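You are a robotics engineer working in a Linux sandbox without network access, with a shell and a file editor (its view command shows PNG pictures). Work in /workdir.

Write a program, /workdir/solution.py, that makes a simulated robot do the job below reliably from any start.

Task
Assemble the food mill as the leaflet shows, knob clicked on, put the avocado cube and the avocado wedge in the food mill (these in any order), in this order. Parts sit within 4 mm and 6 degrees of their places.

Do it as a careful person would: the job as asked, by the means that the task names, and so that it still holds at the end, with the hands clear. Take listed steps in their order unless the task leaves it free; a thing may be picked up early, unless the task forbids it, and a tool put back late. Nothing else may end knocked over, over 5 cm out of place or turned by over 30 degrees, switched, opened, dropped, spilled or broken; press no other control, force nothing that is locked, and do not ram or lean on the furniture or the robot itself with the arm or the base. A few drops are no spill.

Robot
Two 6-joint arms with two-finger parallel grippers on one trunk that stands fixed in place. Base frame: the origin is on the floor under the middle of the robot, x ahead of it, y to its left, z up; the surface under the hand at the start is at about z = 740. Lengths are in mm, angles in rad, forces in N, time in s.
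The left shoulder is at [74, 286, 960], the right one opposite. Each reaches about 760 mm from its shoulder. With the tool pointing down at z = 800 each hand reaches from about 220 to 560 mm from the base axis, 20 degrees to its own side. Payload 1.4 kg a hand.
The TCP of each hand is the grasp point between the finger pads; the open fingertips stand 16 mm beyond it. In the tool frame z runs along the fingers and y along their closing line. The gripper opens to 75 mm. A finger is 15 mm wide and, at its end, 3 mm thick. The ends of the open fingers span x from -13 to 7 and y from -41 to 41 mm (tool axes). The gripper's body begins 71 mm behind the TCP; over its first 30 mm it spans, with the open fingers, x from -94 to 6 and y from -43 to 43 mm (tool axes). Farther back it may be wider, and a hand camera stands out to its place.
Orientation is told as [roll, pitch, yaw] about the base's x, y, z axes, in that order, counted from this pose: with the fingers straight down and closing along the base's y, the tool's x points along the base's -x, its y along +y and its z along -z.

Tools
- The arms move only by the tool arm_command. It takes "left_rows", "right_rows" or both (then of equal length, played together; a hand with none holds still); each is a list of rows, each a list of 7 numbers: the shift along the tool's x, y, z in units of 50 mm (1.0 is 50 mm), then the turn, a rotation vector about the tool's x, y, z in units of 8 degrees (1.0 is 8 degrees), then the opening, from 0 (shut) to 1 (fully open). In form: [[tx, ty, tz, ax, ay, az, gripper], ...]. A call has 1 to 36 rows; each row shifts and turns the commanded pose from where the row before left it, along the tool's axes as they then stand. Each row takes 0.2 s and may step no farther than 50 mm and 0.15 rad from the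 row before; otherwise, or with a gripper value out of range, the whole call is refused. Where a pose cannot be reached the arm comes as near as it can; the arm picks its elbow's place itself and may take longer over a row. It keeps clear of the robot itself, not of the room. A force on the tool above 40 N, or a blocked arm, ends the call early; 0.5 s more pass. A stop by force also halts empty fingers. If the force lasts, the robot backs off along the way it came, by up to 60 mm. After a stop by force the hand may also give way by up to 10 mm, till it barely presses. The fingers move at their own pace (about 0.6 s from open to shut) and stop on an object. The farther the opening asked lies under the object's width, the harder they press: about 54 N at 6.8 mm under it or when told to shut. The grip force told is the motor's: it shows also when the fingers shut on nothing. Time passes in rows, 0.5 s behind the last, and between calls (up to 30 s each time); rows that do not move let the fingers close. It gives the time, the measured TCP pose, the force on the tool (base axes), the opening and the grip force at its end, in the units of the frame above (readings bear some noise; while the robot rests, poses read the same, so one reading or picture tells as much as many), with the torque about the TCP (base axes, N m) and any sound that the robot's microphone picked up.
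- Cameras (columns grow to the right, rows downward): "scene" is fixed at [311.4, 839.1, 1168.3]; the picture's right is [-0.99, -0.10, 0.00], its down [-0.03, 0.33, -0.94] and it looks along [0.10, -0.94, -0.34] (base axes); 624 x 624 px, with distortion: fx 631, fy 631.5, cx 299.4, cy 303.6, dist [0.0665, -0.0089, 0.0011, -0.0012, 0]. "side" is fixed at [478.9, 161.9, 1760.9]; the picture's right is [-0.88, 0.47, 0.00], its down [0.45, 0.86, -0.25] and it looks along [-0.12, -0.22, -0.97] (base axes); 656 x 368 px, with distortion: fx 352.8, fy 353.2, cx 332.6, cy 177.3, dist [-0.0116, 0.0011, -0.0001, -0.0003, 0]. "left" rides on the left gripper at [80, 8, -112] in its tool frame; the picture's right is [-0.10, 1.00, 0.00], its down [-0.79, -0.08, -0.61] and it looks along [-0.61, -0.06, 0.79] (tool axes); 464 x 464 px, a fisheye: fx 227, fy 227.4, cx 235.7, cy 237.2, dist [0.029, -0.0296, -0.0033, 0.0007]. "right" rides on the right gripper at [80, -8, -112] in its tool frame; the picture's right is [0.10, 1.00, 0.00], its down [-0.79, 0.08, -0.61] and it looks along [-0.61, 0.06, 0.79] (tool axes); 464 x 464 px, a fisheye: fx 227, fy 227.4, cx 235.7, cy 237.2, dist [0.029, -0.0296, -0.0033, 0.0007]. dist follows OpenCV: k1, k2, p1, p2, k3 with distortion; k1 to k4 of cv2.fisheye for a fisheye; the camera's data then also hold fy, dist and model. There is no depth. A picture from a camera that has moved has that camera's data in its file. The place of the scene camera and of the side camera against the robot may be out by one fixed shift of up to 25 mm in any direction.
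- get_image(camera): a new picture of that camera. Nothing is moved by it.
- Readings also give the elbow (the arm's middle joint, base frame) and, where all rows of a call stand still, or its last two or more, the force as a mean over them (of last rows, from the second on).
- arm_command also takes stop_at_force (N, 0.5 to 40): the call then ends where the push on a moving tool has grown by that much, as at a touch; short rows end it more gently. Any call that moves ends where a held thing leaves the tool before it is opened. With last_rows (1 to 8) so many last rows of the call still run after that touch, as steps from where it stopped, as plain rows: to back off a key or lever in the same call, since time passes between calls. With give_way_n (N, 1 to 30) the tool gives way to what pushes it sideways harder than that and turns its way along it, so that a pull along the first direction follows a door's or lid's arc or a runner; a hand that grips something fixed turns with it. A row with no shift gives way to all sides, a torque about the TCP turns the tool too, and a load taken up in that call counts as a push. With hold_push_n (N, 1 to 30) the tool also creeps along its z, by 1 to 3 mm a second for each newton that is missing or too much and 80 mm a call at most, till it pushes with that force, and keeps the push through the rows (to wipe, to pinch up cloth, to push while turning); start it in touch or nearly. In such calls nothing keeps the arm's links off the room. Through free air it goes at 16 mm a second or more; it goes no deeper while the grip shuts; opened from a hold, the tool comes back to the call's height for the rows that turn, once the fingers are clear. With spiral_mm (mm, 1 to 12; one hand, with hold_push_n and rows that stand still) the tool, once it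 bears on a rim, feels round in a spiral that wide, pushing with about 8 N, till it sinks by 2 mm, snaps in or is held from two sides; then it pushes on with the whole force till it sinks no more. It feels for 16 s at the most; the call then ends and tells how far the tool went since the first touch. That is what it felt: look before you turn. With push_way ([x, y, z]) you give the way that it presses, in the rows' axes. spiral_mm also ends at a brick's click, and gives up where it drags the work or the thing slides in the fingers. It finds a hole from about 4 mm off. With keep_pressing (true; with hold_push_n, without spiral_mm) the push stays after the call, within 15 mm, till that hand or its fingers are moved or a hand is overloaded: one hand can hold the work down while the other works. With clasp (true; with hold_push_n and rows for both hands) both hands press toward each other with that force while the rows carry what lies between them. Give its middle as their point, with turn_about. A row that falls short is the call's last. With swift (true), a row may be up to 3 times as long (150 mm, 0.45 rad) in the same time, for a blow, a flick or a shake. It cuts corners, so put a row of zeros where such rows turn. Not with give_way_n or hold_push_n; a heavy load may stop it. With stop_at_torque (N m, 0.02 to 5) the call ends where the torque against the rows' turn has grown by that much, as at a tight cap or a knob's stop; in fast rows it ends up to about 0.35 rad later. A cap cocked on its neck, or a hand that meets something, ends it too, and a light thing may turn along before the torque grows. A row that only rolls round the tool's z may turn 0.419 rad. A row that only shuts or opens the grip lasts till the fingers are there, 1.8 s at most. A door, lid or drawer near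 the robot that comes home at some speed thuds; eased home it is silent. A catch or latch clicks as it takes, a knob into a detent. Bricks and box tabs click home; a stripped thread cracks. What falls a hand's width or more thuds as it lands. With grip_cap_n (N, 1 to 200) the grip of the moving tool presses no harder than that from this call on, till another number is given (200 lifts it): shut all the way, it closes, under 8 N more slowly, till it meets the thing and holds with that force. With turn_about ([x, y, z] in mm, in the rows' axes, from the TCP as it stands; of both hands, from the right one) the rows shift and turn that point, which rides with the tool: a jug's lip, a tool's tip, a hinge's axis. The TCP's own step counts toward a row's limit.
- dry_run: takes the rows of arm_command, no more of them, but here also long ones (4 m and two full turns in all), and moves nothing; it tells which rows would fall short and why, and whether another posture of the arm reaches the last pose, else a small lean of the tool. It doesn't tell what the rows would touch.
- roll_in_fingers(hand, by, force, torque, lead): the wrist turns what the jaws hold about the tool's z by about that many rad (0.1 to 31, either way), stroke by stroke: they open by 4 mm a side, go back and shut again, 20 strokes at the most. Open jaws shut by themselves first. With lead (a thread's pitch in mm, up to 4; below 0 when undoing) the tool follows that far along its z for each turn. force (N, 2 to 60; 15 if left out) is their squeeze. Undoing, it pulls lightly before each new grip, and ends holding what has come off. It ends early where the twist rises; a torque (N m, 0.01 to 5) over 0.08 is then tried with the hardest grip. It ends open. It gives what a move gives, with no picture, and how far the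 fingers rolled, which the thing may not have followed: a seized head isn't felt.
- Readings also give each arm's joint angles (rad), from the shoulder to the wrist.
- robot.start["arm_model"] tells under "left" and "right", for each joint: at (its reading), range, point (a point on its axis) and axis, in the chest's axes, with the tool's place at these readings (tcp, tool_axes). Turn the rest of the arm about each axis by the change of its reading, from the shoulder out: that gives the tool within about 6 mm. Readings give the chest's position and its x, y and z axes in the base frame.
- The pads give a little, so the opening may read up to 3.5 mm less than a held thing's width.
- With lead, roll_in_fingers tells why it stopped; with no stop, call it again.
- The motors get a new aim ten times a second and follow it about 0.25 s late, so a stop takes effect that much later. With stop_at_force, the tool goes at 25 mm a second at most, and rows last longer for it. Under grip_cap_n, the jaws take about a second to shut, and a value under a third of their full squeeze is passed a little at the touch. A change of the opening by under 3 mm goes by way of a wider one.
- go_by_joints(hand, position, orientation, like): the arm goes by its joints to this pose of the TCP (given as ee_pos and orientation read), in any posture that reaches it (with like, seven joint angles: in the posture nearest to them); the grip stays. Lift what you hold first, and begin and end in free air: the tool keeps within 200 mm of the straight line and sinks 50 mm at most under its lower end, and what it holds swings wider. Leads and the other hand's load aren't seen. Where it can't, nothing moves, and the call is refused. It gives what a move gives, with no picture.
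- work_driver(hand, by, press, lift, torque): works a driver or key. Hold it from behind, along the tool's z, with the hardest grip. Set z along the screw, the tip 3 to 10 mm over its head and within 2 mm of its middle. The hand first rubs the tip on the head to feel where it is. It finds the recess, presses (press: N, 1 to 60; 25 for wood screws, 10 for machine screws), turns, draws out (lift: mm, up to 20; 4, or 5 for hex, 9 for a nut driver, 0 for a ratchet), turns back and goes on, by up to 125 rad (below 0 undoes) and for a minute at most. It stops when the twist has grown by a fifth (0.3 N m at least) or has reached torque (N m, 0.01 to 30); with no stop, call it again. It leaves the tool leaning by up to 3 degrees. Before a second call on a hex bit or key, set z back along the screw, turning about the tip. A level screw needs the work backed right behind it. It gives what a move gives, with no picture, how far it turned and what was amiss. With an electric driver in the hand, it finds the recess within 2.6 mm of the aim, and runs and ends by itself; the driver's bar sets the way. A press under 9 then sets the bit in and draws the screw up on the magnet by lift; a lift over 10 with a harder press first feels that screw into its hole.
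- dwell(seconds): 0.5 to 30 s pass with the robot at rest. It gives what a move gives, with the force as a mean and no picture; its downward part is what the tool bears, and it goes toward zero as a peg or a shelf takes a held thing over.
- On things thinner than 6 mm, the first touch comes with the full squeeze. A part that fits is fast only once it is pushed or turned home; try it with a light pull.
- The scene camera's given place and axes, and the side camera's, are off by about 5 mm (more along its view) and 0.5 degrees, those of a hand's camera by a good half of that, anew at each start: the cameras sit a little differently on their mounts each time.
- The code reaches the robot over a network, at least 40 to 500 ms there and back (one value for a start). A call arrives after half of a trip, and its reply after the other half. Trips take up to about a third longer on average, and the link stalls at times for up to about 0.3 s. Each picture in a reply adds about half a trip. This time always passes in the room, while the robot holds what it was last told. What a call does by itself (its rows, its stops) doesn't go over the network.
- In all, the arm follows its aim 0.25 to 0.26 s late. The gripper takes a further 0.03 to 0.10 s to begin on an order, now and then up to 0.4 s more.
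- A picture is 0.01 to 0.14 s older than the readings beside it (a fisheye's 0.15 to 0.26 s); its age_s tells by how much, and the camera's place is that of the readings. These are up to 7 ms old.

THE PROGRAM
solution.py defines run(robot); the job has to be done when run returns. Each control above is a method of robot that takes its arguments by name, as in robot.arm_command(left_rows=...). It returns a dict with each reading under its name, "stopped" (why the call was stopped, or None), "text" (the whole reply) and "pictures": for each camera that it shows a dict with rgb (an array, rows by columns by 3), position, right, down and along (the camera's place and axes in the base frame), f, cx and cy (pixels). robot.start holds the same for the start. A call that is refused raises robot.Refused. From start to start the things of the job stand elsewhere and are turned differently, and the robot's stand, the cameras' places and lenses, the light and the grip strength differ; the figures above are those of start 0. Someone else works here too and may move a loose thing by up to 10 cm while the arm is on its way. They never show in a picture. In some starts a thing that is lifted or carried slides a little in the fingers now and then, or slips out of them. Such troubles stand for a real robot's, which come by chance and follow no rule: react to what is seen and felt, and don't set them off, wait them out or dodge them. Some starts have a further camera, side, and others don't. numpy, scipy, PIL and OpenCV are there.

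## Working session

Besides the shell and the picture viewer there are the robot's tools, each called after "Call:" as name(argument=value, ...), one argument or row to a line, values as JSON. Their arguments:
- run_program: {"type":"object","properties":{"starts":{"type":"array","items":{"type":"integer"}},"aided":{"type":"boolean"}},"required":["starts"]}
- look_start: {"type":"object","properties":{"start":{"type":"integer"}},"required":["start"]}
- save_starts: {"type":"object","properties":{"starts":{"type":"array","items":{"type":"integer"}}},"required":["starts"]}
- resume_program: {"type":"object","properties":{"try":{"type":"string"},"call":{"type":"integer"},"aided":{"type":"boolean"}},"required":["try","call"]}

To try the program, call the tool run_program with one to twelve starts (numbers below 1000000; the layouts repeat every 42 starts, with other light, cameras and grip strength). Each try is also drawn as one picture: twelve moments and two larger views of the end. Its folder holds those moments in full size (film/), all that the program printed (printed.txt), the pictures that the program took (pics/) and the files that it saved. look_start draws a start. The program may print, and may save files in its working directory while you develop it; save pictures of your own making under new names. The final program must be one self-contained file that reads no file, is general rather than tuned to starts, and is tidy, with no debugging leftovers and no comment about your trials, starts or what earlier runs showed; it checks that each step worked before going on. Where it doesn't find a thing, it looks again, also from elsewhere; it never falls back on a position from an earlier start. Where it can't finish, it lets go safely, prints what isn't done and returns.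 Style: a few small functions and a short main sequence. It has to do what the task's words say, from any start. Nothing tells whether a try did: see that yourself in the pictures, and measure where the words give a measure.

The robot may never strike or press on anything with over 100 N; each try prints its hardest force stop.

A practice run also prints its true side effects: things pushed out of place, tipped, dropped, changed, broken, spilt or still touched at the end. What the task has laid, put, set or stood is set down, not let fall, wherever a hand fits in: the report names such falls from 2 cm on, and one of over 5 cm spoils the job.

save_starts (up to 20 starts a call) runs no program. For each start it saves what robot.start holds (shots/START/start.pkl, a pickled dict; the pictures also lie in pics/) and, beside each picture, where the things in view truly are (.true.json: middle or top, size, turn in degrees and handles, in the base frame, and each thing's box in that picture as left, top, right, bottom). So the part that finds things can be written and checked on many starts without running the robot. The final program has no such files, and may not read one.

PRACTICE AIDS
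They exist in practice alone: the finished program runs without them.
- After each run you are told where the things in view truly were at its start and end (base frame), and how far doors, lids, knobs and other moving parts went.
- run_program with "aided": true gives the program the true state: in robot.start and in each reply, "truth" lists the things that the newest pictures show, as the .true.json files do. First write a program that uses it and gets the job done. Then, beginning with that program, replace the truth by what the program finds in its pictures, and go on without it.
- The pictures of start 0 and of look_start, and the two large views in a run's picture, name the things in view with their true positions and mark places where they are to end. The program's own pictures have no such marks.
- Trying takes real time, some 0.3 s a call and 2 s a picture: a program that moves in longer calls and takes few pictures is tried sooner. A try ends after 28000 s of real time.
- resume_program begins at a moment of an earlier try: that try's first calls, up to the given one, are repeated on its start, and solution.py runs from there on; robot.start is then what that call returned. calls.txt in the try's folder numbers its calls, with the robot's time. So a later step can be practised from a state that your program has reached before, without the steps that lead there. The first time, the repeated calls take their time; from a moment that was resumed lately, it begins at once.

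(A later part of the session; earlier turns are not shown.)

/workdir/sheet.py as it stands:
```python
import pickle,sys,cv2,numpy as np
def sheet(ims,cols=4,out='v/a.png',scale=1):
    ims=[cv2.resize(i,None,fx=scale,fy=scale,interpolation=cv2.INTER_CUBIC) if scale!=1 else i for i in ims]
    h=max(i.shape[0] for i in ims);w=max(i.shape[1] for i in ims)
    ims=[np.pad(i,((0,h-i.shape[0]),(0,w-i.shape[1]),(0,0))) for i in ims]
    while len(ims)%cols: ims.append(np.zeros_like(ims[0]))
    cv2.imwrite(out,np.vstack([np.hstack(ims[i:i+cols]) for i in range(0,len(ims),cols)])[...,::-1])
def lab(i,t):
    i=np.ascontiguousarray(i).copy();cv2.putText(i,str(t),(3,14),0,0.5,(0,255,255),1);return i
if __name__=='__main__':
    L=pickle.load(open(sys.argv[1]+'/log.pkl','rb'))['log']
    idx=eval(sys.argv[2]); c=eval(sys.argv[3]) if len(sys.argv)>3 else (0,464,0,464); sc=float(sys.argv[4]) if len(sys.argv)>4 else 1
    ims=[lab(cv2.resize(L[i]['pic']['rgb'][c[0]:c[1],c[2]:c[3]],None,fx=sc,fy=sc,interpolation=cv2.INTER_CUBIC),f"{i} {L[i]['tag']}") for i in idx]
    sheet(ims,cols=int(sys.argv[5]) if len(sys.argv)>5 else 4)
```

View /workdir/v/a.png

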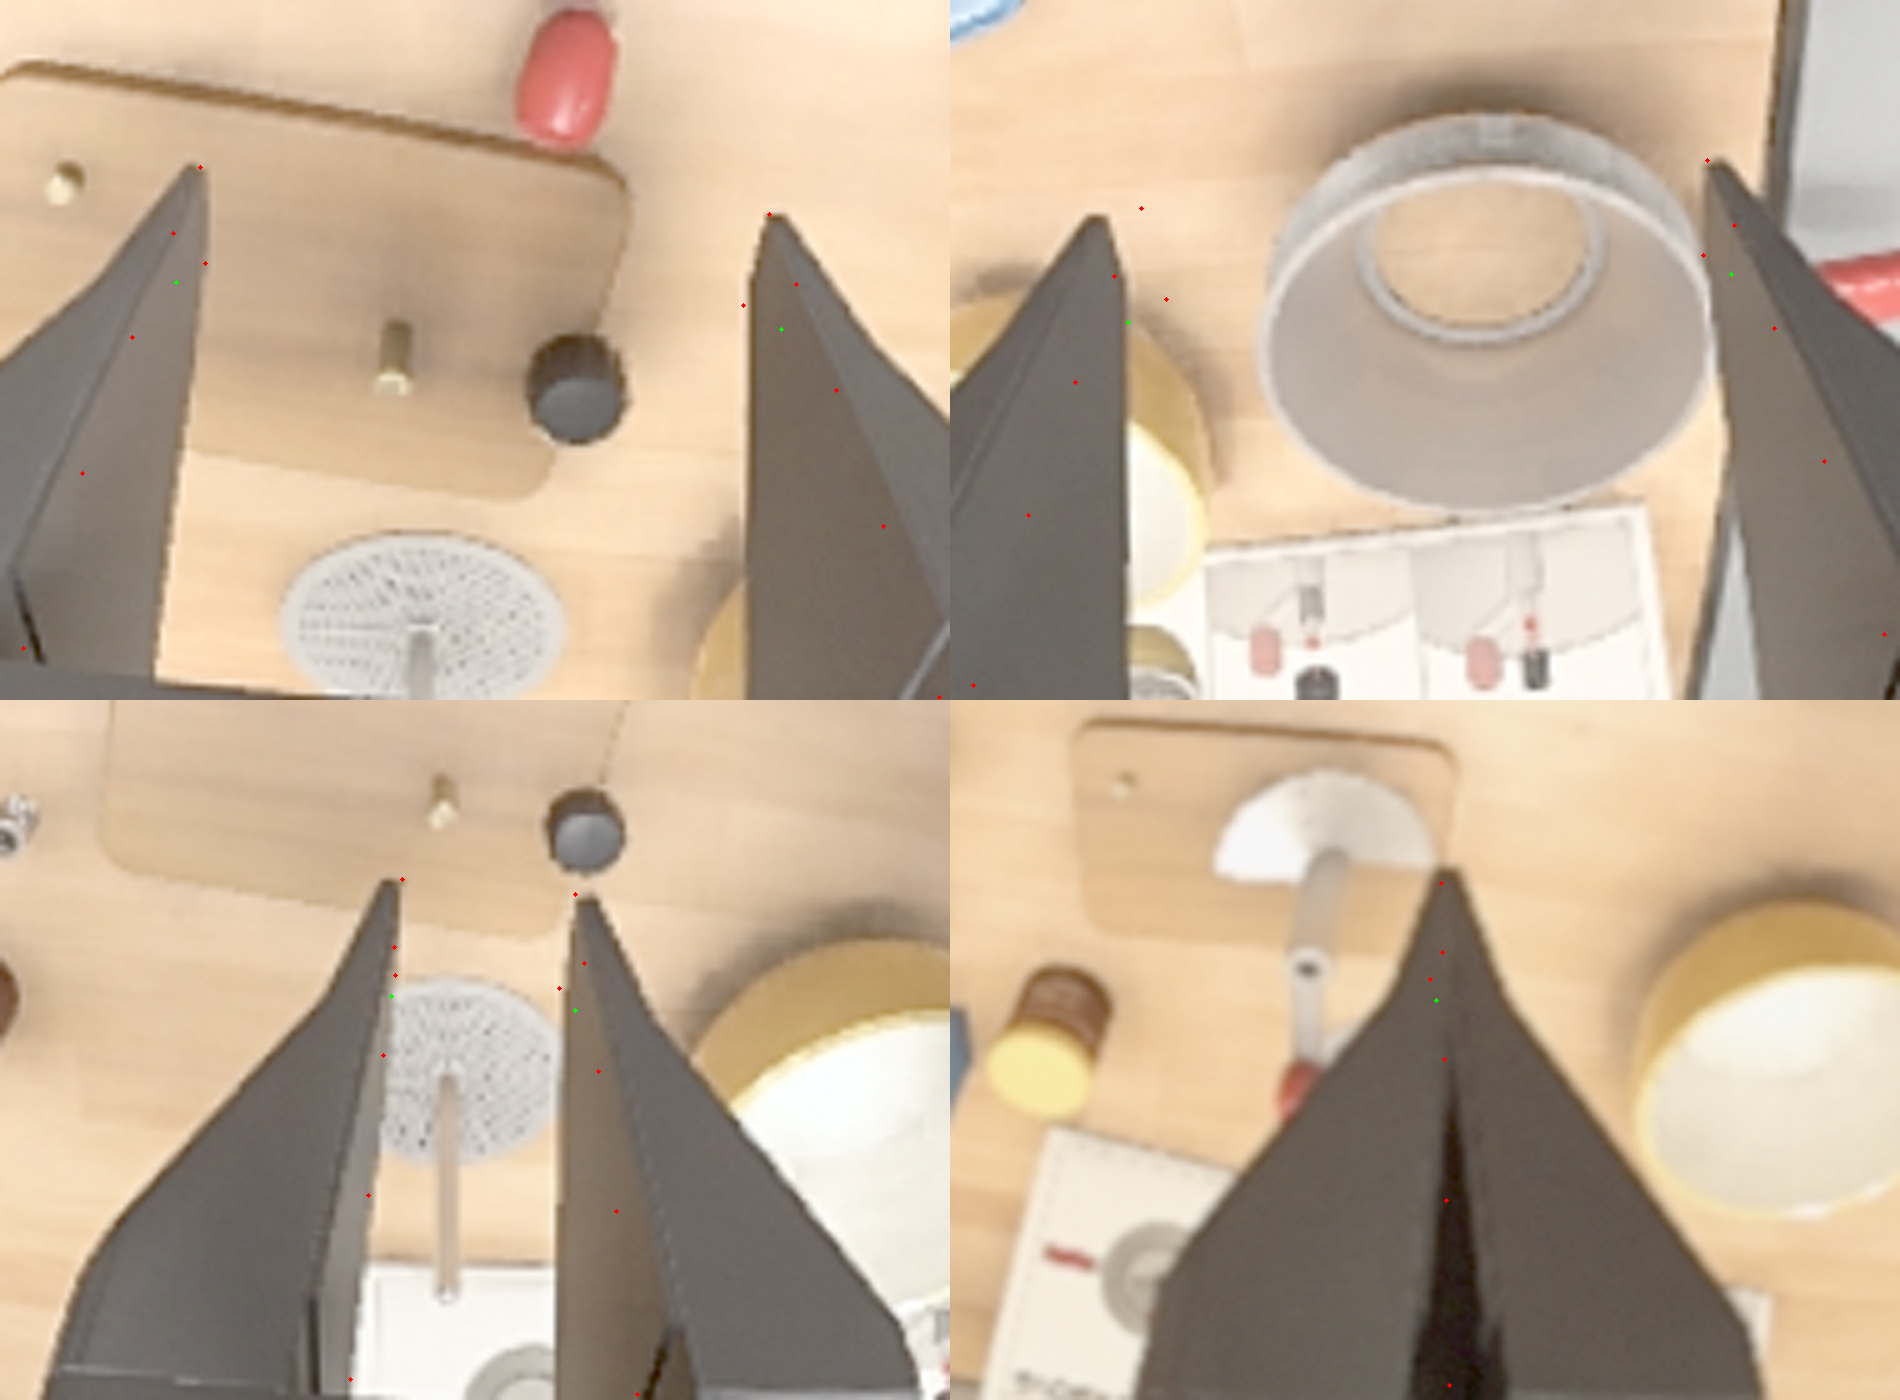

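```bash
cd /workdir; mkdir -p src; cat > src/a_base.py <<'E'
import cv2
import numpy as np
from scipy import ndimage
from scipy.optimize import least_squares
from scipy.spatial import cKDTree
from scipy.spatial.transform import Rotation

TABLE = 740.0
UP = np.array([0.0, 0.0, 1.0])


class Trouble(Exception):
    """A step that did not work out."""


# ---------------------------------------------------------------- poses (4 x 4 matrices, mm)

def pose(at=(0, 0, 0), turn=np.eye(3)):
    at = np.asarray(at, float)
    out = np.zeros(np.broadcast_shapes(at.shape[:-1], turn.shape[:-2]) + (4, 4))
    out[..., :3, :3], out[..., :3, 3], out[..., 3, 3] = turn, at, 1
    return out


def spin(axis, angle):
    """Turn about the axis 'x', 'y' or 'z'."""
    vector = np.asarray(angle, float)[..., None] * np.eye(3)['xyz'.index(axis)]
    turn = Rotation.from_rotvec(vector.reshape(-1, 3)).as_matrix()
    return pose(turn=turn.reshape(vector.shape + (3,)))


def nudge(six):
    """Pose from a shift in mm and a rotation vector in degrees."""
    six = np.asarray(six, float)
    return pose(six[..., :3], Rotation.from_rotvec(np.radians(six[..., 3:])).as_matrix())


def apply(frame, points):
    return points @ np.swapaxes(frame[..., :3, :3], -1, -2) + frame[..., None, :3, 3]


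def unit(vector):
    return vector / (np.linalg.norm(vector, axis=-1, keepdims=True) + 1e-12)


def wrap(angle):
    return (angle + np.pi) % (2 * np.pi) - np.pi


def azimuth(vector):
    return np.arctan2(vector[..., 1], vector[..., 0])


def pointing(at, heading, pitch=0.0):
    """Tool pose: fingers down, then tipped by pitch toward heading; the camera trails behind."""
    return pose(at) @ spin('z', heading) @ spin('y', np.pi - np.asarray(pitch))


inv = np.linalg.inv

# ---------------------------------------------------------------- arm kinematics

UPPER_ARM, FOREARM, FOREARM_BEND, WRIST = 264.0, 252.24, 0.2402, 74.0
HAND = np.array([43.8, 0.0, 166.4])
JOINT_RANGE = np.array([[-2.583, -1.536, 0.035, -1.536, 0.035, -2.059],
                        [3.019, 2.059, 3.054, 1.536, 3.107, 2.059]])


def links(side, q):
    """Frames at shoulder, elbow, forearm's end, wrist and TCP. side is 1 (right) or -1 (left)."""
    q = np.moveaxis(q, -1, 0)
    shoulder = pose([60, -300 * side, 960]) @ spin('z', side * q[0]) @ pose([20, 0, 0])
    elbow = shoulder @ spin('y', q[1]) @ pose(UPPER_ARM * UP)
    end = elbow @ spin('y', q[2] - FOREARM_BEND) @ pose(FOREARM * UP)
    wrist = end @ spin('y', q[3] + FOREARM_BEND) @ pose(WRIST * UP)
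    tcp = wrist @ spin('x', side * (q[4] - np.pi / 2)) @ spin('z', side * q[5]) @ pose(HAND)
    return shoulder, elbow, end, wrist, tcp


def forward(side, q):
    return links(side, q)[-1]


def inverse(side, tcp):
    """Joint angles for a TCP pose, elbow up; nan where it is out of reach."""
    wrist = tcp[..., :3, 3] - tcp[..., :3, :3] @ HAND - [60, -300 * side, 960]
    swing = azimuth(wrist)
    local = spin('z', -swing) @ tcp
    slope = np.arctan2(local[..., 0, 2], local[..., 2, 2]) % (2 * np.pi)
    lean = -np.arcsin(np.clip(local[..., 1, 2], -1, 1))
    roll = np.arctan2(local[..., 1, 0], local[..., 1, 1])
    out = np.hypot(wrist[..., 0], wrist[..., 1]) - 20 - WRIST * np.sin(slope)
    up = wrist[..., 2] - WRIST * np.cos(slope)
    cosine = (out ** 2 + up ** 2 - UPPER_ARM ** 2 - FOREARM ** 2) / (2 * UPPER_ARM * FOREARM)
    bend = np.arccos(np.where(np.abs(cosine) < 1, cosine, np.nan))
    lift = np.arctan2(out, up) - np.arctan2(FOREARM * np.sin(bend), UPPER_ARM + FOREARM * cosine)
    elbow = bend + FOREARM_BEND
    return np.stack([side * swing, lift, elbow, slope - lift - elbow, side * lean + np.pi / 2, side * roll], -1)


# ---------------------------------------------------------------- pictures

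class View:
    """A hand camera's picture with the camera's pose."""

    def __init__(self, picture, frame):
        self.rgb, self.frame = picture['rgb'], frame
        self.focal = np.array([picture['f'], picture['fy']])
        self.centre = np.array([picture['cx'], picture['cy']])
        self.lens = np.r_[np.asarray(picture['dist'])[::-1], 1.0]
        self.lab = cv2.cvtColor(self.rgb.astype(np.float32) / 255, cv2.COLOR_RGB2Lab)
        self.clear = np.ones(self.rgb.shape[:2], np.float32)

    @property
    def eye(self):
        return self.frame[:3, 3]

    def project(self, points):
        local = (points - self.eye) @ self.frame[:3, :3]
        side = np.hypot(local[..., 0], local[..., 1]) + 1e-9
        angle = np.minimum(np.arctan2(side, local[..., 2]), 1.3)
        return local[..., :2] * (angle * np.polyval(self.lens, angle ** 2) / side)[..., None] * self.focal + self.centre

    def rays(self, pixels):
        """Directions of these pixels in the camera's axes."""
        flat = (pixels - self.centre) / self.focal
        angle = radius = np.linalg.norm(flat, axis=-1, keepdims=True)
        for _ in range(8):
            angle = np.minimum(radius / np.polyval(self.lens, angle ** 2), 1.3)
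        return np.concatenate([unit(flat) * np.sin(angle), np.cos(angle)], -1)


def sample(image, pixels):
    """Values of a picture at any array of pixel places; 0 outside."""
    flat = pixels.reshape(-1, 2).astype(np.float32)
    grid = np.pad(flat, ((0, 512 - len(flat) % 512), (0, 0))).reshape(-1, 512, 2)
    values = cv2.remap(image, grid, None, cv2.INTER_LINEAR)
    return values.reshape(grid.size // 2, -1)[:len(flat)].reshape(pixels.shape[:-1] + image.shape[2:])
E
cat > t3.py <<'E'
exec(open('src/a_base.py').read())
import pickle,lib
np.set_printoptions(precision=3,suppress=True,linewidth=200)
for s in (0,5):
  d=pickle.load(open(f'shots/{s}/start.pkl','rb'))
  for h,side in (('right',1),('left',-1)):
    m=d['arm_model'][h];q=np.array(m['at'])[[0,1,3,4,5,6]]
    F=links(side,q)
    print(F[1][:3,3]-[0,0,960]-m['point'][3],F[2][:3,3]-[0,0,960]-m['point'][4],F[4][:3,3]-[0,0,960]-m['tcp'],np.abs(F[4][:3,:3].T-m['tool_axes']).max(),np.abs(inverse(side,F[4])-q).max())
for run in ('005_start2','006_start4'):
  E=[];C={'left':[],'right':[]}
  for l in pickle.load(open(f'runs/{run}/log.pkl','rb'))['log']:
    h=l['cam']
    if h=='scene':continue
    r=l['read'];side=1 if h=='right' else -1
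    q=np.array(r[h+'_joint angles'])[[0,1,3,4,5,6]];T=pose(r[h+'_ee_pos'],lib.ori(r[h+'_orientation']))
    E.append(np.r_[(inv(T)@forward(side,q))[:3,3],1000*(inverse(side,T)-q)])
    p=l['pic'];M=inv(T)@pose(p['position'],np.array([p['right'],p['down'],p['along']]).T)
    C[h].append(np.r_[M[:3,3],np.degrees(Rotation.from_matrix(M[:3,:3]).as_rotvec())])
  print(np.mean(E,0),np.std(E,0))
  for h in C: print(h,np.mean(C[h],0),np.std(C[h],0))
E
python3 t3.py
```

```text
[-0.022 -0.01   0.032] [-0.05  -0.012 -0.025] [ 0.163  0.033 -0.065] 0.00010506746778172257 4.440892098500626e-16
[ 0.024 -0.019 -0.015] [0.005 0.019 0.016] [ 0.185 -0.066 -0.09 ] 0.0002302890576791443 4.440892098500626e-16
[ 0.052 -0.058 -0.043] [0.022 0.005 0.019] [ 0.229 -0.063 -0.091] 9.096968720051762e-05 4.440892098500626e-16
[-0.025 -0.    -0.047] [ 0.046  0.016 -0.019] [ 0.174  0.043 -0.092] 0.00014672086251844288 4.440892098500626e-16
[-0.21  -0.05   0.073  0.601 -1.067  1.529 -0.578  0.055  0.263] [0.219 0.279 0.198 0.861 1.823 3.759 2.189 0.986 1.371]
left [  80.578    8.024 -112.122  -28.437  -31.35    91.788] [0.336 0.327 0.178 0.137 0.137 0.037]
right [  79.986   -8.332 -110.717  -30.576  -27.724   81.137] [0.392 0.234 0.134 0.039 0.037 0.033]
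[-0.314 -0.011  0.054  0.115 -0.888  1.737 -0.677  0.277  0.047] [0.33  0.309 0.279 0.735 1.157 2.106 1.644 0.957 0.903]
left [  80.16     8.177 -112.136  -28.414  -31.374   91.824] [0.185 0.172 0.199 0.066 0.045 0.04 ]
right [  80.506   -8.291 -110.805  -30.626  -27.729   81.13 ] [0.3   0.207 0.226 0.052 0.059 0.039]
```

```bash
cd /workdir; sed -i 's/HAND = np.array(\[43.8, 0.0, 166.4\])/HAND = np.array([44.0, 0.0, 166.3])/' src/a_base.py; cat > src/b_edges.py <<'E'
# ---------------------------------------------------------------- fitting outlines to pictures

LIGHTER, LESS_RED = np.array([1.0, 0, 0]), np.array([0, -1.0, 0])


def ring(radius, z, count=48, start=0.0, end=2 * np.pi):
    angle = np.linspace(start, end, count + 1)
    return np.stack([radius * np.cos(angle), radius * np.sin(angle), z + 0 * angle], -1)


def lathe(*profile):
    """Points of a turned body from (radius, z) pairs."""
    return np.vstack([ring(radius, z, 32) for radius, z in profile])


def box(low, high):
    return np.array(np.meshgrid(*zip(low, high)), float).reshape(3, -1).T


class Shape:
    """Convex solids and lines. Each comes with the colour step (Lab) across its edge, or None."""

    def __init__(self, solids=(), lines=()):
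        self.solids, self.lines = list(solids), list(lines)

    def outline(self, view, frame, spacing=1.5):
        """Visible edge points, their directions (both in the shape's frame) and colour steps."""
        lines, hulls = list(self.lines), []
        for points, step in self.solids:
            pixels = view.project(apply(frame, points)).astype(np.float32)
            corners = cv2.convexHull(pixels, returnPoints=False)[:, 0]
            lines.append((points[np.r_[corners, corners[0]]], step))
            hulls.append((pixels[corners], np.linalg.norm(apply(frame, points) - view.eye, axis=1)[corners]))
        found = []
        for line, step in lines:
            run = np.r_[0, np.cumsum(np.linalg.norm(np.diff(view.project(apply(frame, line)), axis=0), axis=1))]
            marks = np.arange(spacing / 2, run[-1], spacing)
            before, after = (np.stack([np.interp(marks + d, run, c) for c in line.T], -1) for d in (-0.3, 0.3))
            steps = np.tile(np.zeros(3) if step is None else step, (len(marks), 1))
            found.append(np.hstack([(before + after) / 2, unit(after - before), steps]))
        found = np.vstack(found)
        world = apply(frame, found[:, :3])
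        pixels, distance = view.project(world), np.linalg.norm(world - view.eye, axis=1)
        seen = sample(view.clear, pixels) > 0.5
        for corners, depth in hulls:
            along = unit(np.roll(corners, -1, 0) - corners)
            offset = pixels[:, None] - corners
            inside = (along[:, 0] * offset[..., 1] - along[:, 1] * offset[..., 0]).min(1) > 0.8
            nearest = np.linalg.norm(offset, axis=2).argmin(1)
            seen &= ~(inside & (distance > depth[nearest] - 2))
        return found[seen, :3], found[seen, 3:6], found[seen, 6:]


def edge_profiles(view, frame, outline, offsets):
    """Pixels and normals of an outline, and the edge strength at these offsets along the normals."""
    points, directions, steps = outline
    pixels = view.project(apply(frame, points))
    along = unit(view.project(apply(frame, points + 0.1 * directions)) - pixels)
    normals = np.stack([along[..., 1], -along[..., 0]], -1)
    places = pixels[..., None, :] + offsets[:, None] * normals[..., None, :]
    change = sample(view.lab, places + 0.8 * normals[..., None, :]) - sample(view.lab, places - 0.8 * normals[..., None, :])
    signed = np.maximum(np.sum(change * steps[:, None], -1), 0)
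    strength = np.where(steps.any(1)[:, None], signed, np.linalg.norm(change * [0.7, 1, 1], axis=-1))
    return pixels, normals, strength


def nearest_edges(view, frame, outline, reach):
    """The edge in the picture that goes with each point of an outline, with a weight."""
    offsets = np.arange(-reach - 0.5, reach + 0.75, 0.5)
    pixels, normals, strength = edge_profiles(view, frame, outline, offsets)
    strength = ndimage.gaussian_filter(strength, (0.7, 0.7))
    left, middle, right = strength[:, :-2], strength[:, 1:-1], strength[:, 2:]
    merit = middle / (middle + 8) * np.exp(-0.5 * (offsets[1:-1] / reach) ** 2) * ((middle >= left) & (middle >= right))
    best = np.arange(len(pixels)), merit.argmax(1)
    bend = np.maximum(2 * middle[best] - left[best] - right[best], 1e-3)
    offset = offsets[1:-1][best[1]] + np.clip(0.25 * (right[best] - left[best]) / bend, -0.25, 0.25)
    weight = (merit[best] > 0) * middle[best] ** 2 / (middle[best] ** 2 + 9)
    return pixels + offset[:, None] * normals, normals, weight, np.abs(offset)


def fit(shape, views, place, spread, reaches=(4, 3, 2, 1.5)):
    """Move a shape onto the edges in the views. place(x, view) is its pose for the numbers x,
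    which start at 0 and are trusted within spread. Gives x and the share of outline that fits."""
    spread = np.asarray(spread, float)
    x = np.zeros(len(spread))
    for reach in reaches:
        pairs = []
        for view in views:
            outline = shape.outline(view, place(x, view))
            if len(outline[0]) > 5:
                pairs.append((view, outline[0], *nearest_edges(view, place(x, view), outline, reach)))
        if not pairs:
            return x, 0.0

        def misses(x):
            return np.concatenate([np.sum((view.project(apply(place(x, view), points)) - edges) * normals, 1)
                                   for view, points, edges, normals, _, _ in pairs])

        weight = np.concatenate([pair[4] for pair in pairs])
        slope = np.stack([(misses(x + step) - misses(x - step)) / 0.02 for step in 0.01 * np.eye(len(x))], 1)
        miss, change = misses(x), np.zeros(len(x))
        for width in (reach, reach / 2, reach / 3, reach / 4):
            trust = weight / (1 + ((miss + slope @ change) / width) ** 2) ** 2
            change = -np.linalg.solve(slope.T * trust @ slope + np.diag(spread ** -2.0),
                                      slope.T @ (trust * miss) + x / spread ** 2)
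        x = x + change
    return x, float(np.mean(weight * (np.abs(misses(x)) < 0.8)))
E
cat > dev.py <<'E'
import glob,pickle,json,time,sys
for f in sorted(glob.glob('/workdir/src/*.py')): exec(compile(open(f).read(),f,'exec'))
from sheet import sheet,lab
np.set_printoptions(precision=2,suppress=True,linewidth=200)
def picframe(p):
    return pose(p['position'],Rotation.from_matrix(np.array([p['right'],p['down'],p['along']]).T).as_matrix())
def readframe(r,h): return pose(r[h+'_ee_pos'],Rotation.from_euler('xyz',r[h+'_orientation']).as_matrix())@spin('y',np.pi)
def draw(view,items,size=464,pad=12,g=1,centre=None,r=None,text=''):
    P=[view.project(apply(f,s.outline(view,f,2.0)[0])) if isinstance(s,Shape) else view.project(apply(f,s)) for s,f in items]
    A=np.vstack(P) if sum(map(len,P)) else np.array([[0,0],[464,464.]])
    c=(A.min(0)+A.max(0))/2 if centre is None else np.array(centre,float);r=r or min(232,(A.max(0)-A.min(0)).max()/2+pad);k=size/2/r
    M=np.array([[k,0,size/2-k*c[0]],[0,k,size/2-k*c[1]]])
    im=cv2.warpAffine((255*(view.rgb/255.)**g).astype(np.uint8),M,(size,size),flags=cv2.INTER_CUBIC)
    for p,col in zip(P,[(0,255,0),(0,80,255),(255,0,255),(0,255,255),(255,255,0),(255,0,0),(255,255,255)]*3):
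        for u in p@M[:,:2].T+M[:,2]: cv2.circle(im,(int(u[0]*4),int(u[1]*4)),3,col,-1,cv2.LINE_AA,2)
    return lab(im,text)
E
cat > t4.py <<'E'
from dev import *
ZO=np.array([16,8,0,-6,-14,-25,-36,-44.]);ZI=np.array([16,12,4,-10,-25,-40.])
def shape(t,w):
    yo=t[:8];xi=t[8:14];zt=t[14]
    lines=[]
    for s in (1,-1):
        zo=np.r_[zt,ZO[1:]];zi=np.r_[zt,ZI[1:]]
        L=np.vstack([np.c_[np.full(8,7.),s*(w+yo),zo][::-1],[[7,s*w,zt]],np.c_[xi,np.full(6,s*w),zi]])
        lines.append((L[::-s],LIGHTER))
    return Shape(lines=lines)
t=np.array([2.5,4.5,6.5,8.5,13,19,24,27,-8,-11,-17,-27,-42,-60,16.])
V=[]
for s in list(range(46))+[84,85]:
    d=pickle.load(open(f'shots/{s}/start.pkl','rb'))
    for h in ('left','right'):
        p=d['pictures'][h];V.append((View(p,np.eye(4)),inv(readframe(d,h))@picframe(p),37.5,h,s))
X=np.zeros((len(V),6));sp=np.array([2.5]*3+[.3]*3)
for it in range(5):
    A=np.zeros((15,15));b=np.zeros(15);Q=[]
    for i,(v,m,w,h,s) in enumerate(V):
        sh=shape(t,w);pl=lambda x,v:inv(m@nudge(x))
        X[i],q=fit(sh,[v],pl,sp,(12,8,5,3,2,1.5));Q.append(q)
    X0=X.mean(0)
    for i,(v,m,w,h,s) in enumerate(V):
        f=inv(m@nudge(X[i]-X0));sh=shape(t,w)
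        o=sh.outline(v,f);e,n,wt,off=nearest_edges(v,f,o,3 if it<2 else 1.5)
        L=np.vstack([l for l,_ in sh.lines]);seg=[(k,k+1) for k in range(len(L)-1) if k!=14]
        a=L[[k for k,_ in seg]];c=L[[k for _,k in seg]]
        u=np.clip(np.einsum('nkj,kj->nk',o[0][:,None]-a,c-a)/((c-a)**2).sum(1),0,1);k=np.linalg.norm(a+u[...,None]*(c-a)-o[0][:,None],axis=2).argmin(1);u=u[np.arange(len(k)),k][:,None]
        k=np.array([s_[0] for s_ in seg])[k]
        def r(t):
            L=np.vstack([l for l,_ in shape(t,w).lines]);return ((v.project(apply(f,L[k]*(1-u)+L[k+1]*u))-e)*n).sum(1)
        r0=r(t);Jm=np.stack([(r(t+.01*z)-r0)/.01 for z in np.eye(15)],1);wt=wt/(1+r0**2)
        A+=Jm.T*wt@Jm;b+=Jm.T@(wt*r0)
    t-=np.linalg.solve(A+np.eye(15),b)
    print(t,np.mean(Q),np.min(Q),X0,X.std(0))
print(X[::2].mean(0),X[1::2].mean(0),np.abs(X).max(0))
o=np.argsort(Q)
sheet([draw(V[i][0],[(shape(t,37.5),inv(V[i][1]@nudge(X[i])))],620,g=.6,text=f'{Q[i]:.2f}') for i in (o[0],o[1],o[50])],3)
E
time python3 t4.py
```

```text
[  2.38   3.83   5.05   7.22  13.34  18.82  24.09  26.86  -5.42  -7.6  -15.1  -23.05 -36.88 -62.32  14.75] 0.40183763641203196 0.32004881181871064 [ 0.23 -6.38  4.64  0.15 -0.01 -0.05] [1.66 1.67 3.33 0.05 0.1  0.23]
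[  2.38   3.64   5.04   6.02  13.41  18.7   24.16  26.79  -4.73  -6.56 -14.2  -23.36 -32.36 -63.16  14.51] 0.4537665173937824 0.3724795321675936 [ 0.21 -5.63  2.16  0.13 -0.   -0.04] [1.66 1.66 3.4  0.05 0.09 0.23]
[  2.41   3.59   5.06   5.88  13.25  18.71  24.12  26.73  -4.32  -6.14 -13.77 -23.4  -32.08 -61.54  14.49] 0.48965755716495113 0.3862758010646981 [ 0.19 -5.2   1.53  0.14  0.   -0.03] [1.67 1.7  3.38 0.06 0.08 0.18]
[  2.43   3.57   5.09   5.82  13.06  18.75  24.08  26.71  -3.98  -5.97 -13.57 -23.43 -31.97 -59.59  14.5 ] 0.49040795979282614 0.38418648204133127 [ 0.2  -5.1   1.28  0.14 -0.   -0.03] [1.67 1.69 3.36 0.06 0.08 0.17]
[  2.45   3.57   5.1    5.8   12.86  18.76  24.09  26.67  -3.79  -5.89 -13.47 -23.45 -31.93 -57.25  14.5 ] 0.4923625902779197 0.3939292461413398 [ 0.2  -5.07  1.18  0.14 -0.   -0.03] [1.67 1.69 3.34 0.06 0.08 0.17]
[-0.18 -5.73  2.45  0.15 -0.01 -0.02] [ 0.59 -4.41 -0.09  0.13  0.01 -0.05] [ 4.1   9.08 10.22  0.29  0.19  0.63]
real	0m20.007s
user	0m16.228s
sys	0m3.427s
```

View /workdir/v/a.png

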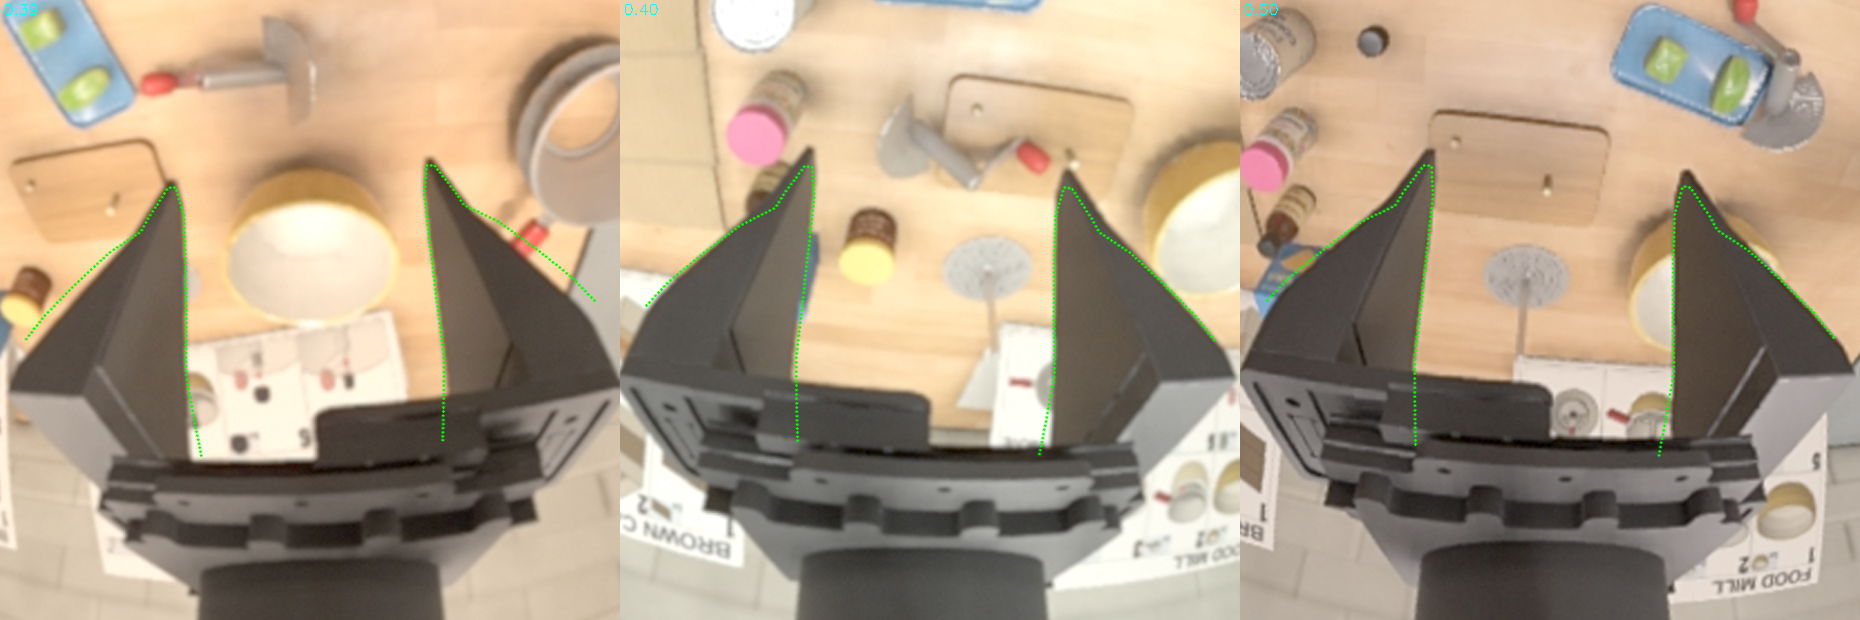

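```bash
cd /workdir; cat > t5.py <<'E'
from dev import *
ims=[]
for h in ('left','right'):
    S=[];M=[]
    for s in list(range(46))+[84,85]:
        d=pickle.load(open(f'shots/{s}/start.pkl','rb'));p=d['pictures'][h];S.append(p['rgb']);M.append(inv(readframe(d,h))@picframe(p))
    m=M[0];print(np.std([a[:3,3] for a in M],0),m[:3,3])
    med=np.median(S,0).astype(np.uint8);p=dict(p,rgb=med);v=View(p,m)
    for s in (-1,1):
        # front face x=7
        y=np.arange(25,80,.125);z=np.arange(25,-80,-.125)
        G=np.stack(np.broadcast_arrays(7.,s*y[None],z[:,None]),-1);im=sample(med,v.project(G)).copy()
        im=(255*(im/255.)**.6).astype(np.uint8)
        for zz in range(-70,25,10): cv2.line(im,(0,int((25-zz)*8)),(440,int((25-zz)*8)),(0,255,0) if zz==0 else (0,120,255),1)
        for yy in range(0,40,10): cv2.line(im,(int((12.5+yy)*8),0),(int((12.5+yy)*8),900),(0,120,255),1)
        ims.append(im)
        L=sample(v.lab,v.project(G))[...,0]
        print(h,s,'outer',[ (zz,round(y[np.nonzero(L[int((25-zz)*8)]<42)[0].max()]-37.5,1)) for zz in (15,14,12,8,4,0,-4,-8,-14,-20,-25,-30,-36,-44) if (L[int((25-zz)*8)]<42).any()])
        x=np.arange(10,-90,-.125);G=np.stack(np.broadcast_arrays(x[None],s*37.5,z[:,None]),-1);L=sample(v.lab,v.project(G))[...,0]
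        print(h,s,'inner',[ (zz,round(x[40+np.argmax(L[int((25-zz)*8)][40:]>42)],1)) for zz in (18,16,14,12,8,4,0,-4,-10,-18,-25,-32)])
sheet(ims,4)
E
python3 t5.py | sed 's/np.float64//g'
```

```text
[0.39 0.47 0.17] [  80.15    7.6  -111.88]
left -1 outer [(8, (3.6)), (4, (4.2)), (0, (5.1)), (-4, (6.0)), (-8, (6.4)), (-14, (7.8)), (-20, (9.9)), (-25, (12.2)), (-30, (14.2)), (-36, (16.6)), (-44, (19.9))]
left -1 inner [(18, (5.0)), (16, (5.0)), (14, (5.0)), (12, (5.0)), (8, (-5.9)), (4, (-10.5)), (0, (-14.1)), (-4, (-17.5)), (-10, (-19.9)), (-18, (-24.8)), (-25, (-29.2)), (-32, (-35.6))]
left 1 outer [(15, (0.9)), (14, (1.4)), (12, (2.0)), (8, (4.0)), (4, (4.6)), (0, (5.0)), (-4, (6.0)), (-8, (6.4)), (-14, (7.9)), (-20, (10.2)), (-25, (12.0)), (-30, (14.2)), (-36, (16.8)), (-44, (20.8))]
left 1 inner [(18, (5.0)), (16, (-0.2)), (14, (-6.8)), (12, (-8.5)), (8, (-12.4)), (4, (-15.8)), (0, (-18.5)), (-4, (-20.4)), (-10, (-24.6)), (-18, (-27.6)), (-25, (-31.0)), (-32, (-35.9))]
[0.43 0.42 0.18] [  79.68   -7.25 -110.9 ]
right -1 outer [(12, (2.1)), (8, (3.0)), (4, (3.6)), (0, (4.6)), (-4, (5.2)), (-8, (5.9)), (-14, (7.9)), (-20, (10.4)), (-25, (13.6)), (-30, (15.9)), (-36, (18.8)), (-44, (20.2))]
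right -1 inner [(18, (5.0)), (16, (5.0)), (14, (5.0)), (12, (-12.4)), (8, (-16.4)), (4, (-19.5)), (0, (-21.9)), (-4, (-25.1)), (-10, (-27.2)), (-18, (-32.0)), (-25, (-35.0)), (-32, (5.0))]
right 1 outer [(12, (1.8)), (8, (4.0)), (4, (4.8)), (0, (5.6)), (-4, (6.2)), (-8, (6.9)), (-14, (8.2)), (-20, (10.8)), (-25, (12.6)), (-30, (14.8)), (-36, (17.4)), (-44, (20.6))]
right 1 inner [(18, (5.0)), (16, (5.0)), (14, (5.0)), (12, (-6.4)), (8, (-10.5)), (4, (-13.8)), (0, (-16.6)), (-4, (-19.4)), (-10, (-23.5)), (-18, (-28.2)), (-25, (-33.0)), (-32, (-38.0))]
```

View /workdir/v/a.png

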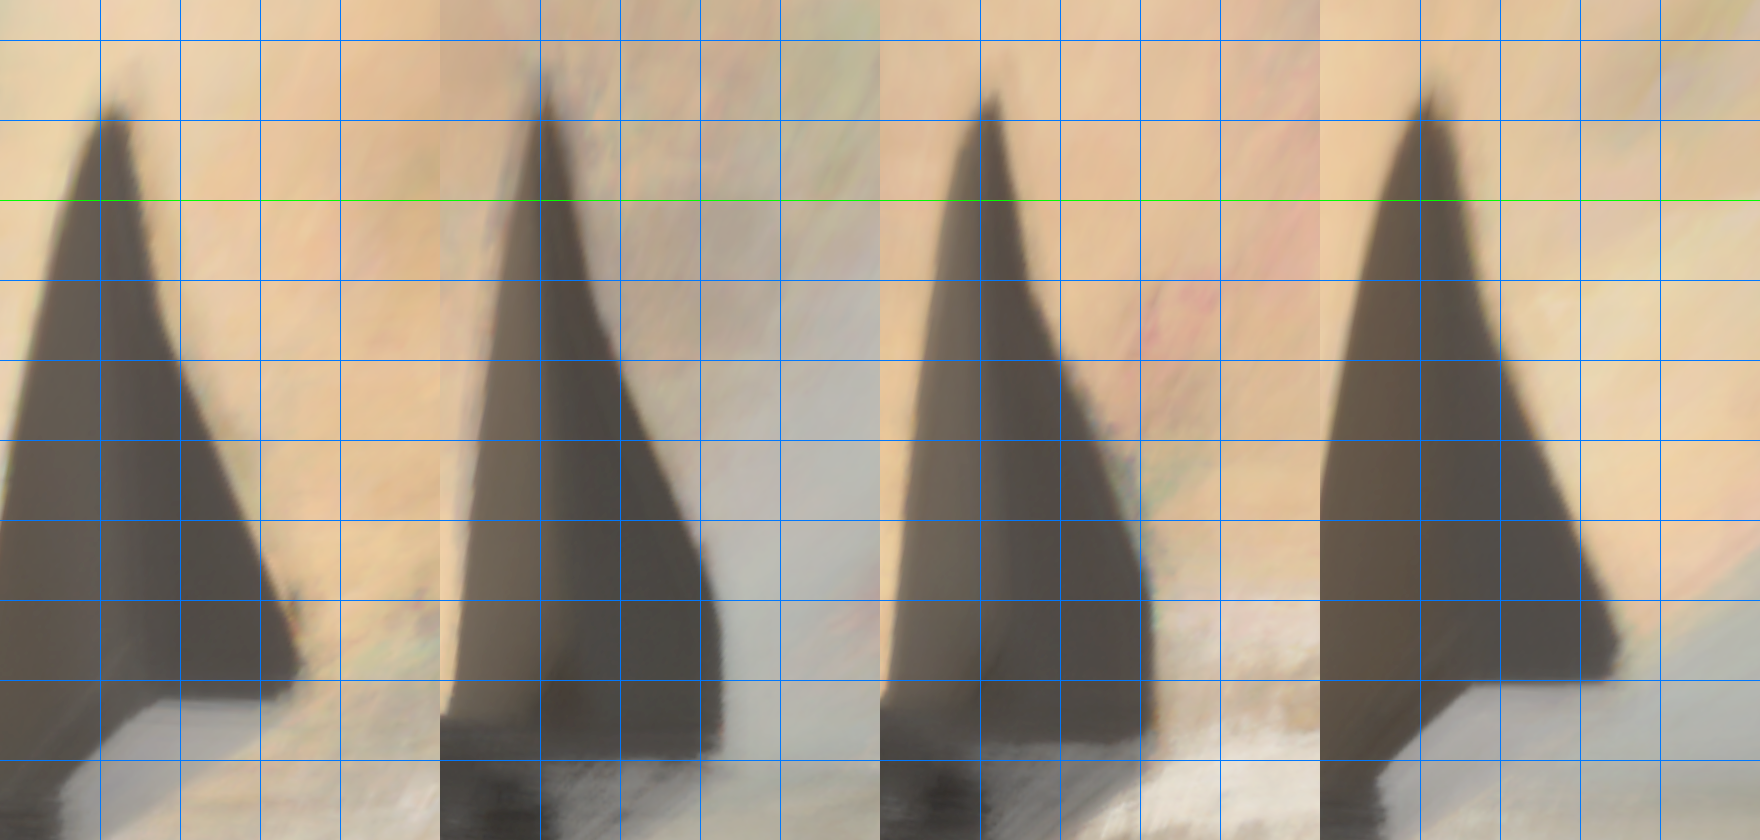

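```bash
cd /workdir; cat >> src/b_edges.py <<'E'


def edge_score(shape, view, near, frames, reach=1.0):
    """How well the shape lies on edges at each of these poses, all close to the pose near."""
    outline = shape.outline(view, near, 3.0)
    if not len(outline[0]):
        return np.zeros(len(frames))
    strength = edge_profiles(view, frames, outline, np.array([-reach, 0, reach]))[2].max(-1)
    return np.mean(strength / (strength + 8), -1)


def grid(*axes):
    return np.stack(np.meshgrid(*axes, indexing='ij'), -1).reshape(-1, len(axes))
E
python3 - <<'E'
s=open('/workdir/t4.py').read()
s=s.replace("ZO=np.array([16,8,0,-6,-14,-25,-36,-44.]);ZI=np.array([16,12,4,-10,-25,-40.])","ZO=np.array([16,8,0,-10,-16,-25,-34,-42.]);ZI=np.array([16,12,4,-4,-14,-26.])")
s=s.replace("t=np.array([2.5,4.5,6.5,8.5,13,19,24,27,-8,-11,-17,-27,-42,-60,16.])","t=np.array([2,3.6,5,6.8,8.7,12.5,16.4,19.6,-6,-8.5,-15,-20,-26,-33,14.5])")
s=s.replace("""for it in range(5):""","""G=grid(*[np.arange(-7.5,8,1.5)]*3);G=np.c_[G,0*G];X1=[]
for v,m,w,h,s in V: X1.append(G[edge_score(shape(t,w),v,inv(m),inv(m@nudge(G))).argmax()])
X1=np.array(X1);print(X1.mean(0),X1.std(0))
for it in range(8):""")
s=s.replace("pl=lambda x,v:inv(m@nudge(x))","pl=lambda x,v:inv(m@nudge(x+X1[i]))").replace("(12,8,5,3,2,1.5));Q.append(q)","(3,2,1.5));Q.append(q);X[i]+=X1[i];X1[i,:3]=X[i,:3]")
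s=s.replace("3 if it<2 else 1.5","2")
open('/workdir/t4.py','w').write(s)
E
time python3 t4.py
```

```text
[ 0.23 -0.31  0.53  0.    0.    0.  ] [1.82 1.87 3.56 0.   0.   0.  ]
[  2.22   3.54   4.95   6.64   8.59  12.43  16.21  19.52  -4.7   -6.82 -14.14 -19.71 -25.94 -33.46  14.36] 0.963931440156314 0.8527383569508896 [ 0.13 -0.29  0.39 -0.03  0.03  0.05] [1.79 1.81 3.49 0.08 0.07 0.14]
[  2.3    3.53   4.95   6.63   8.58  12.43  16.2   19.52  -4.46  -6.48 -13.87 -19.67 -25.93 -33.61  14.36] 0.9721165579239326 0.8856003122170953 [ 0.12 -0.05  0.09 -0.01  0.03  0.06] [1.79 1.8  3.52 0.08 0.07 0.14]
[  2.31   3.52   4.95   6.63   8.58  12.44  16.19  19.52  -4.38  -6.42 -13.8  -19.67 -25.94 -33.66  14.36] 0.9717679871736863 0.8755440023643869 [ 0.12 -0.    0.   -0.    0.03  0.06] [1.79 1.8  3.52 0.09 0.07 0.14]
[  2.32   3.52   4.95   6.63   8.58  12.44  16.19  19.52  -4.35  -6.41 -13.78 -19.67 -25.94 -33.67  14.36] 0.9719128939459463 0.8773805993866908 [ 0.12  0.01 -0.02  0.    0.03  0.06] [1.79 1.8  3.52 0.09 0.07 0.14]
[  2.32   3.52   4.95   6.63   8.58  12.44  16.19  19.52  -4.33  -6.4  -13.78 -19.67 -25.94 -33.68  14.36] 0.9719111288958602 0.8773733092882764 [ 0.12  0.01 -0.02  0.    0.03  0.06] [1.79 1.8  3.52 0.09 0.07 0.14]
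[  2.32   3.52   4.95   6.63   8.58  12.44  16.19  19.52  -4.32  -6.4  -13.77 -19.67 -25.94 -33.68  14.36] 0.9717796717725266 0.8773861185647769 [ 0.12  0.01 -0.02  0.    0.03  0.06] [1.79 1.8  3.52 0.09 0.07 0.14]
[  2.32   3.52   4.95   6.63   8.58  12.44  16.19  19.52  -4.32  -6.41 -13.77 -19.67 -25.94 -33.68  14.36] 0.9717350498696188 0.8754854706436686 [ 0.12  0.01 -0.03  0.    0.03  0.06] [1.79 1.8  3.52 0.09 0.07 0.14]
[  2.32   3.52   4.95   6.63   8.58  12.44  16.19  19.52  -4.32  -6.4  -13.77 -19.67 -25.94 -33.68  14.36] 0.9718691014147343 0.8754826912293571 [ 0.12  0.01 -0.03  0.    0.03  0.06] [1.79 1.8  3.52 0.09 0.07 0.14]
[ 0.17 -0.44  1.29 -0.01  0.    0.05] [ 0.08  0.46 -1.34  0.01  0.07  0.07] [4.03 4.85 9.31 0.19 0.16 0.38]
real	0m28.236s
user	0m24.343s
sys	0m5.107s
```

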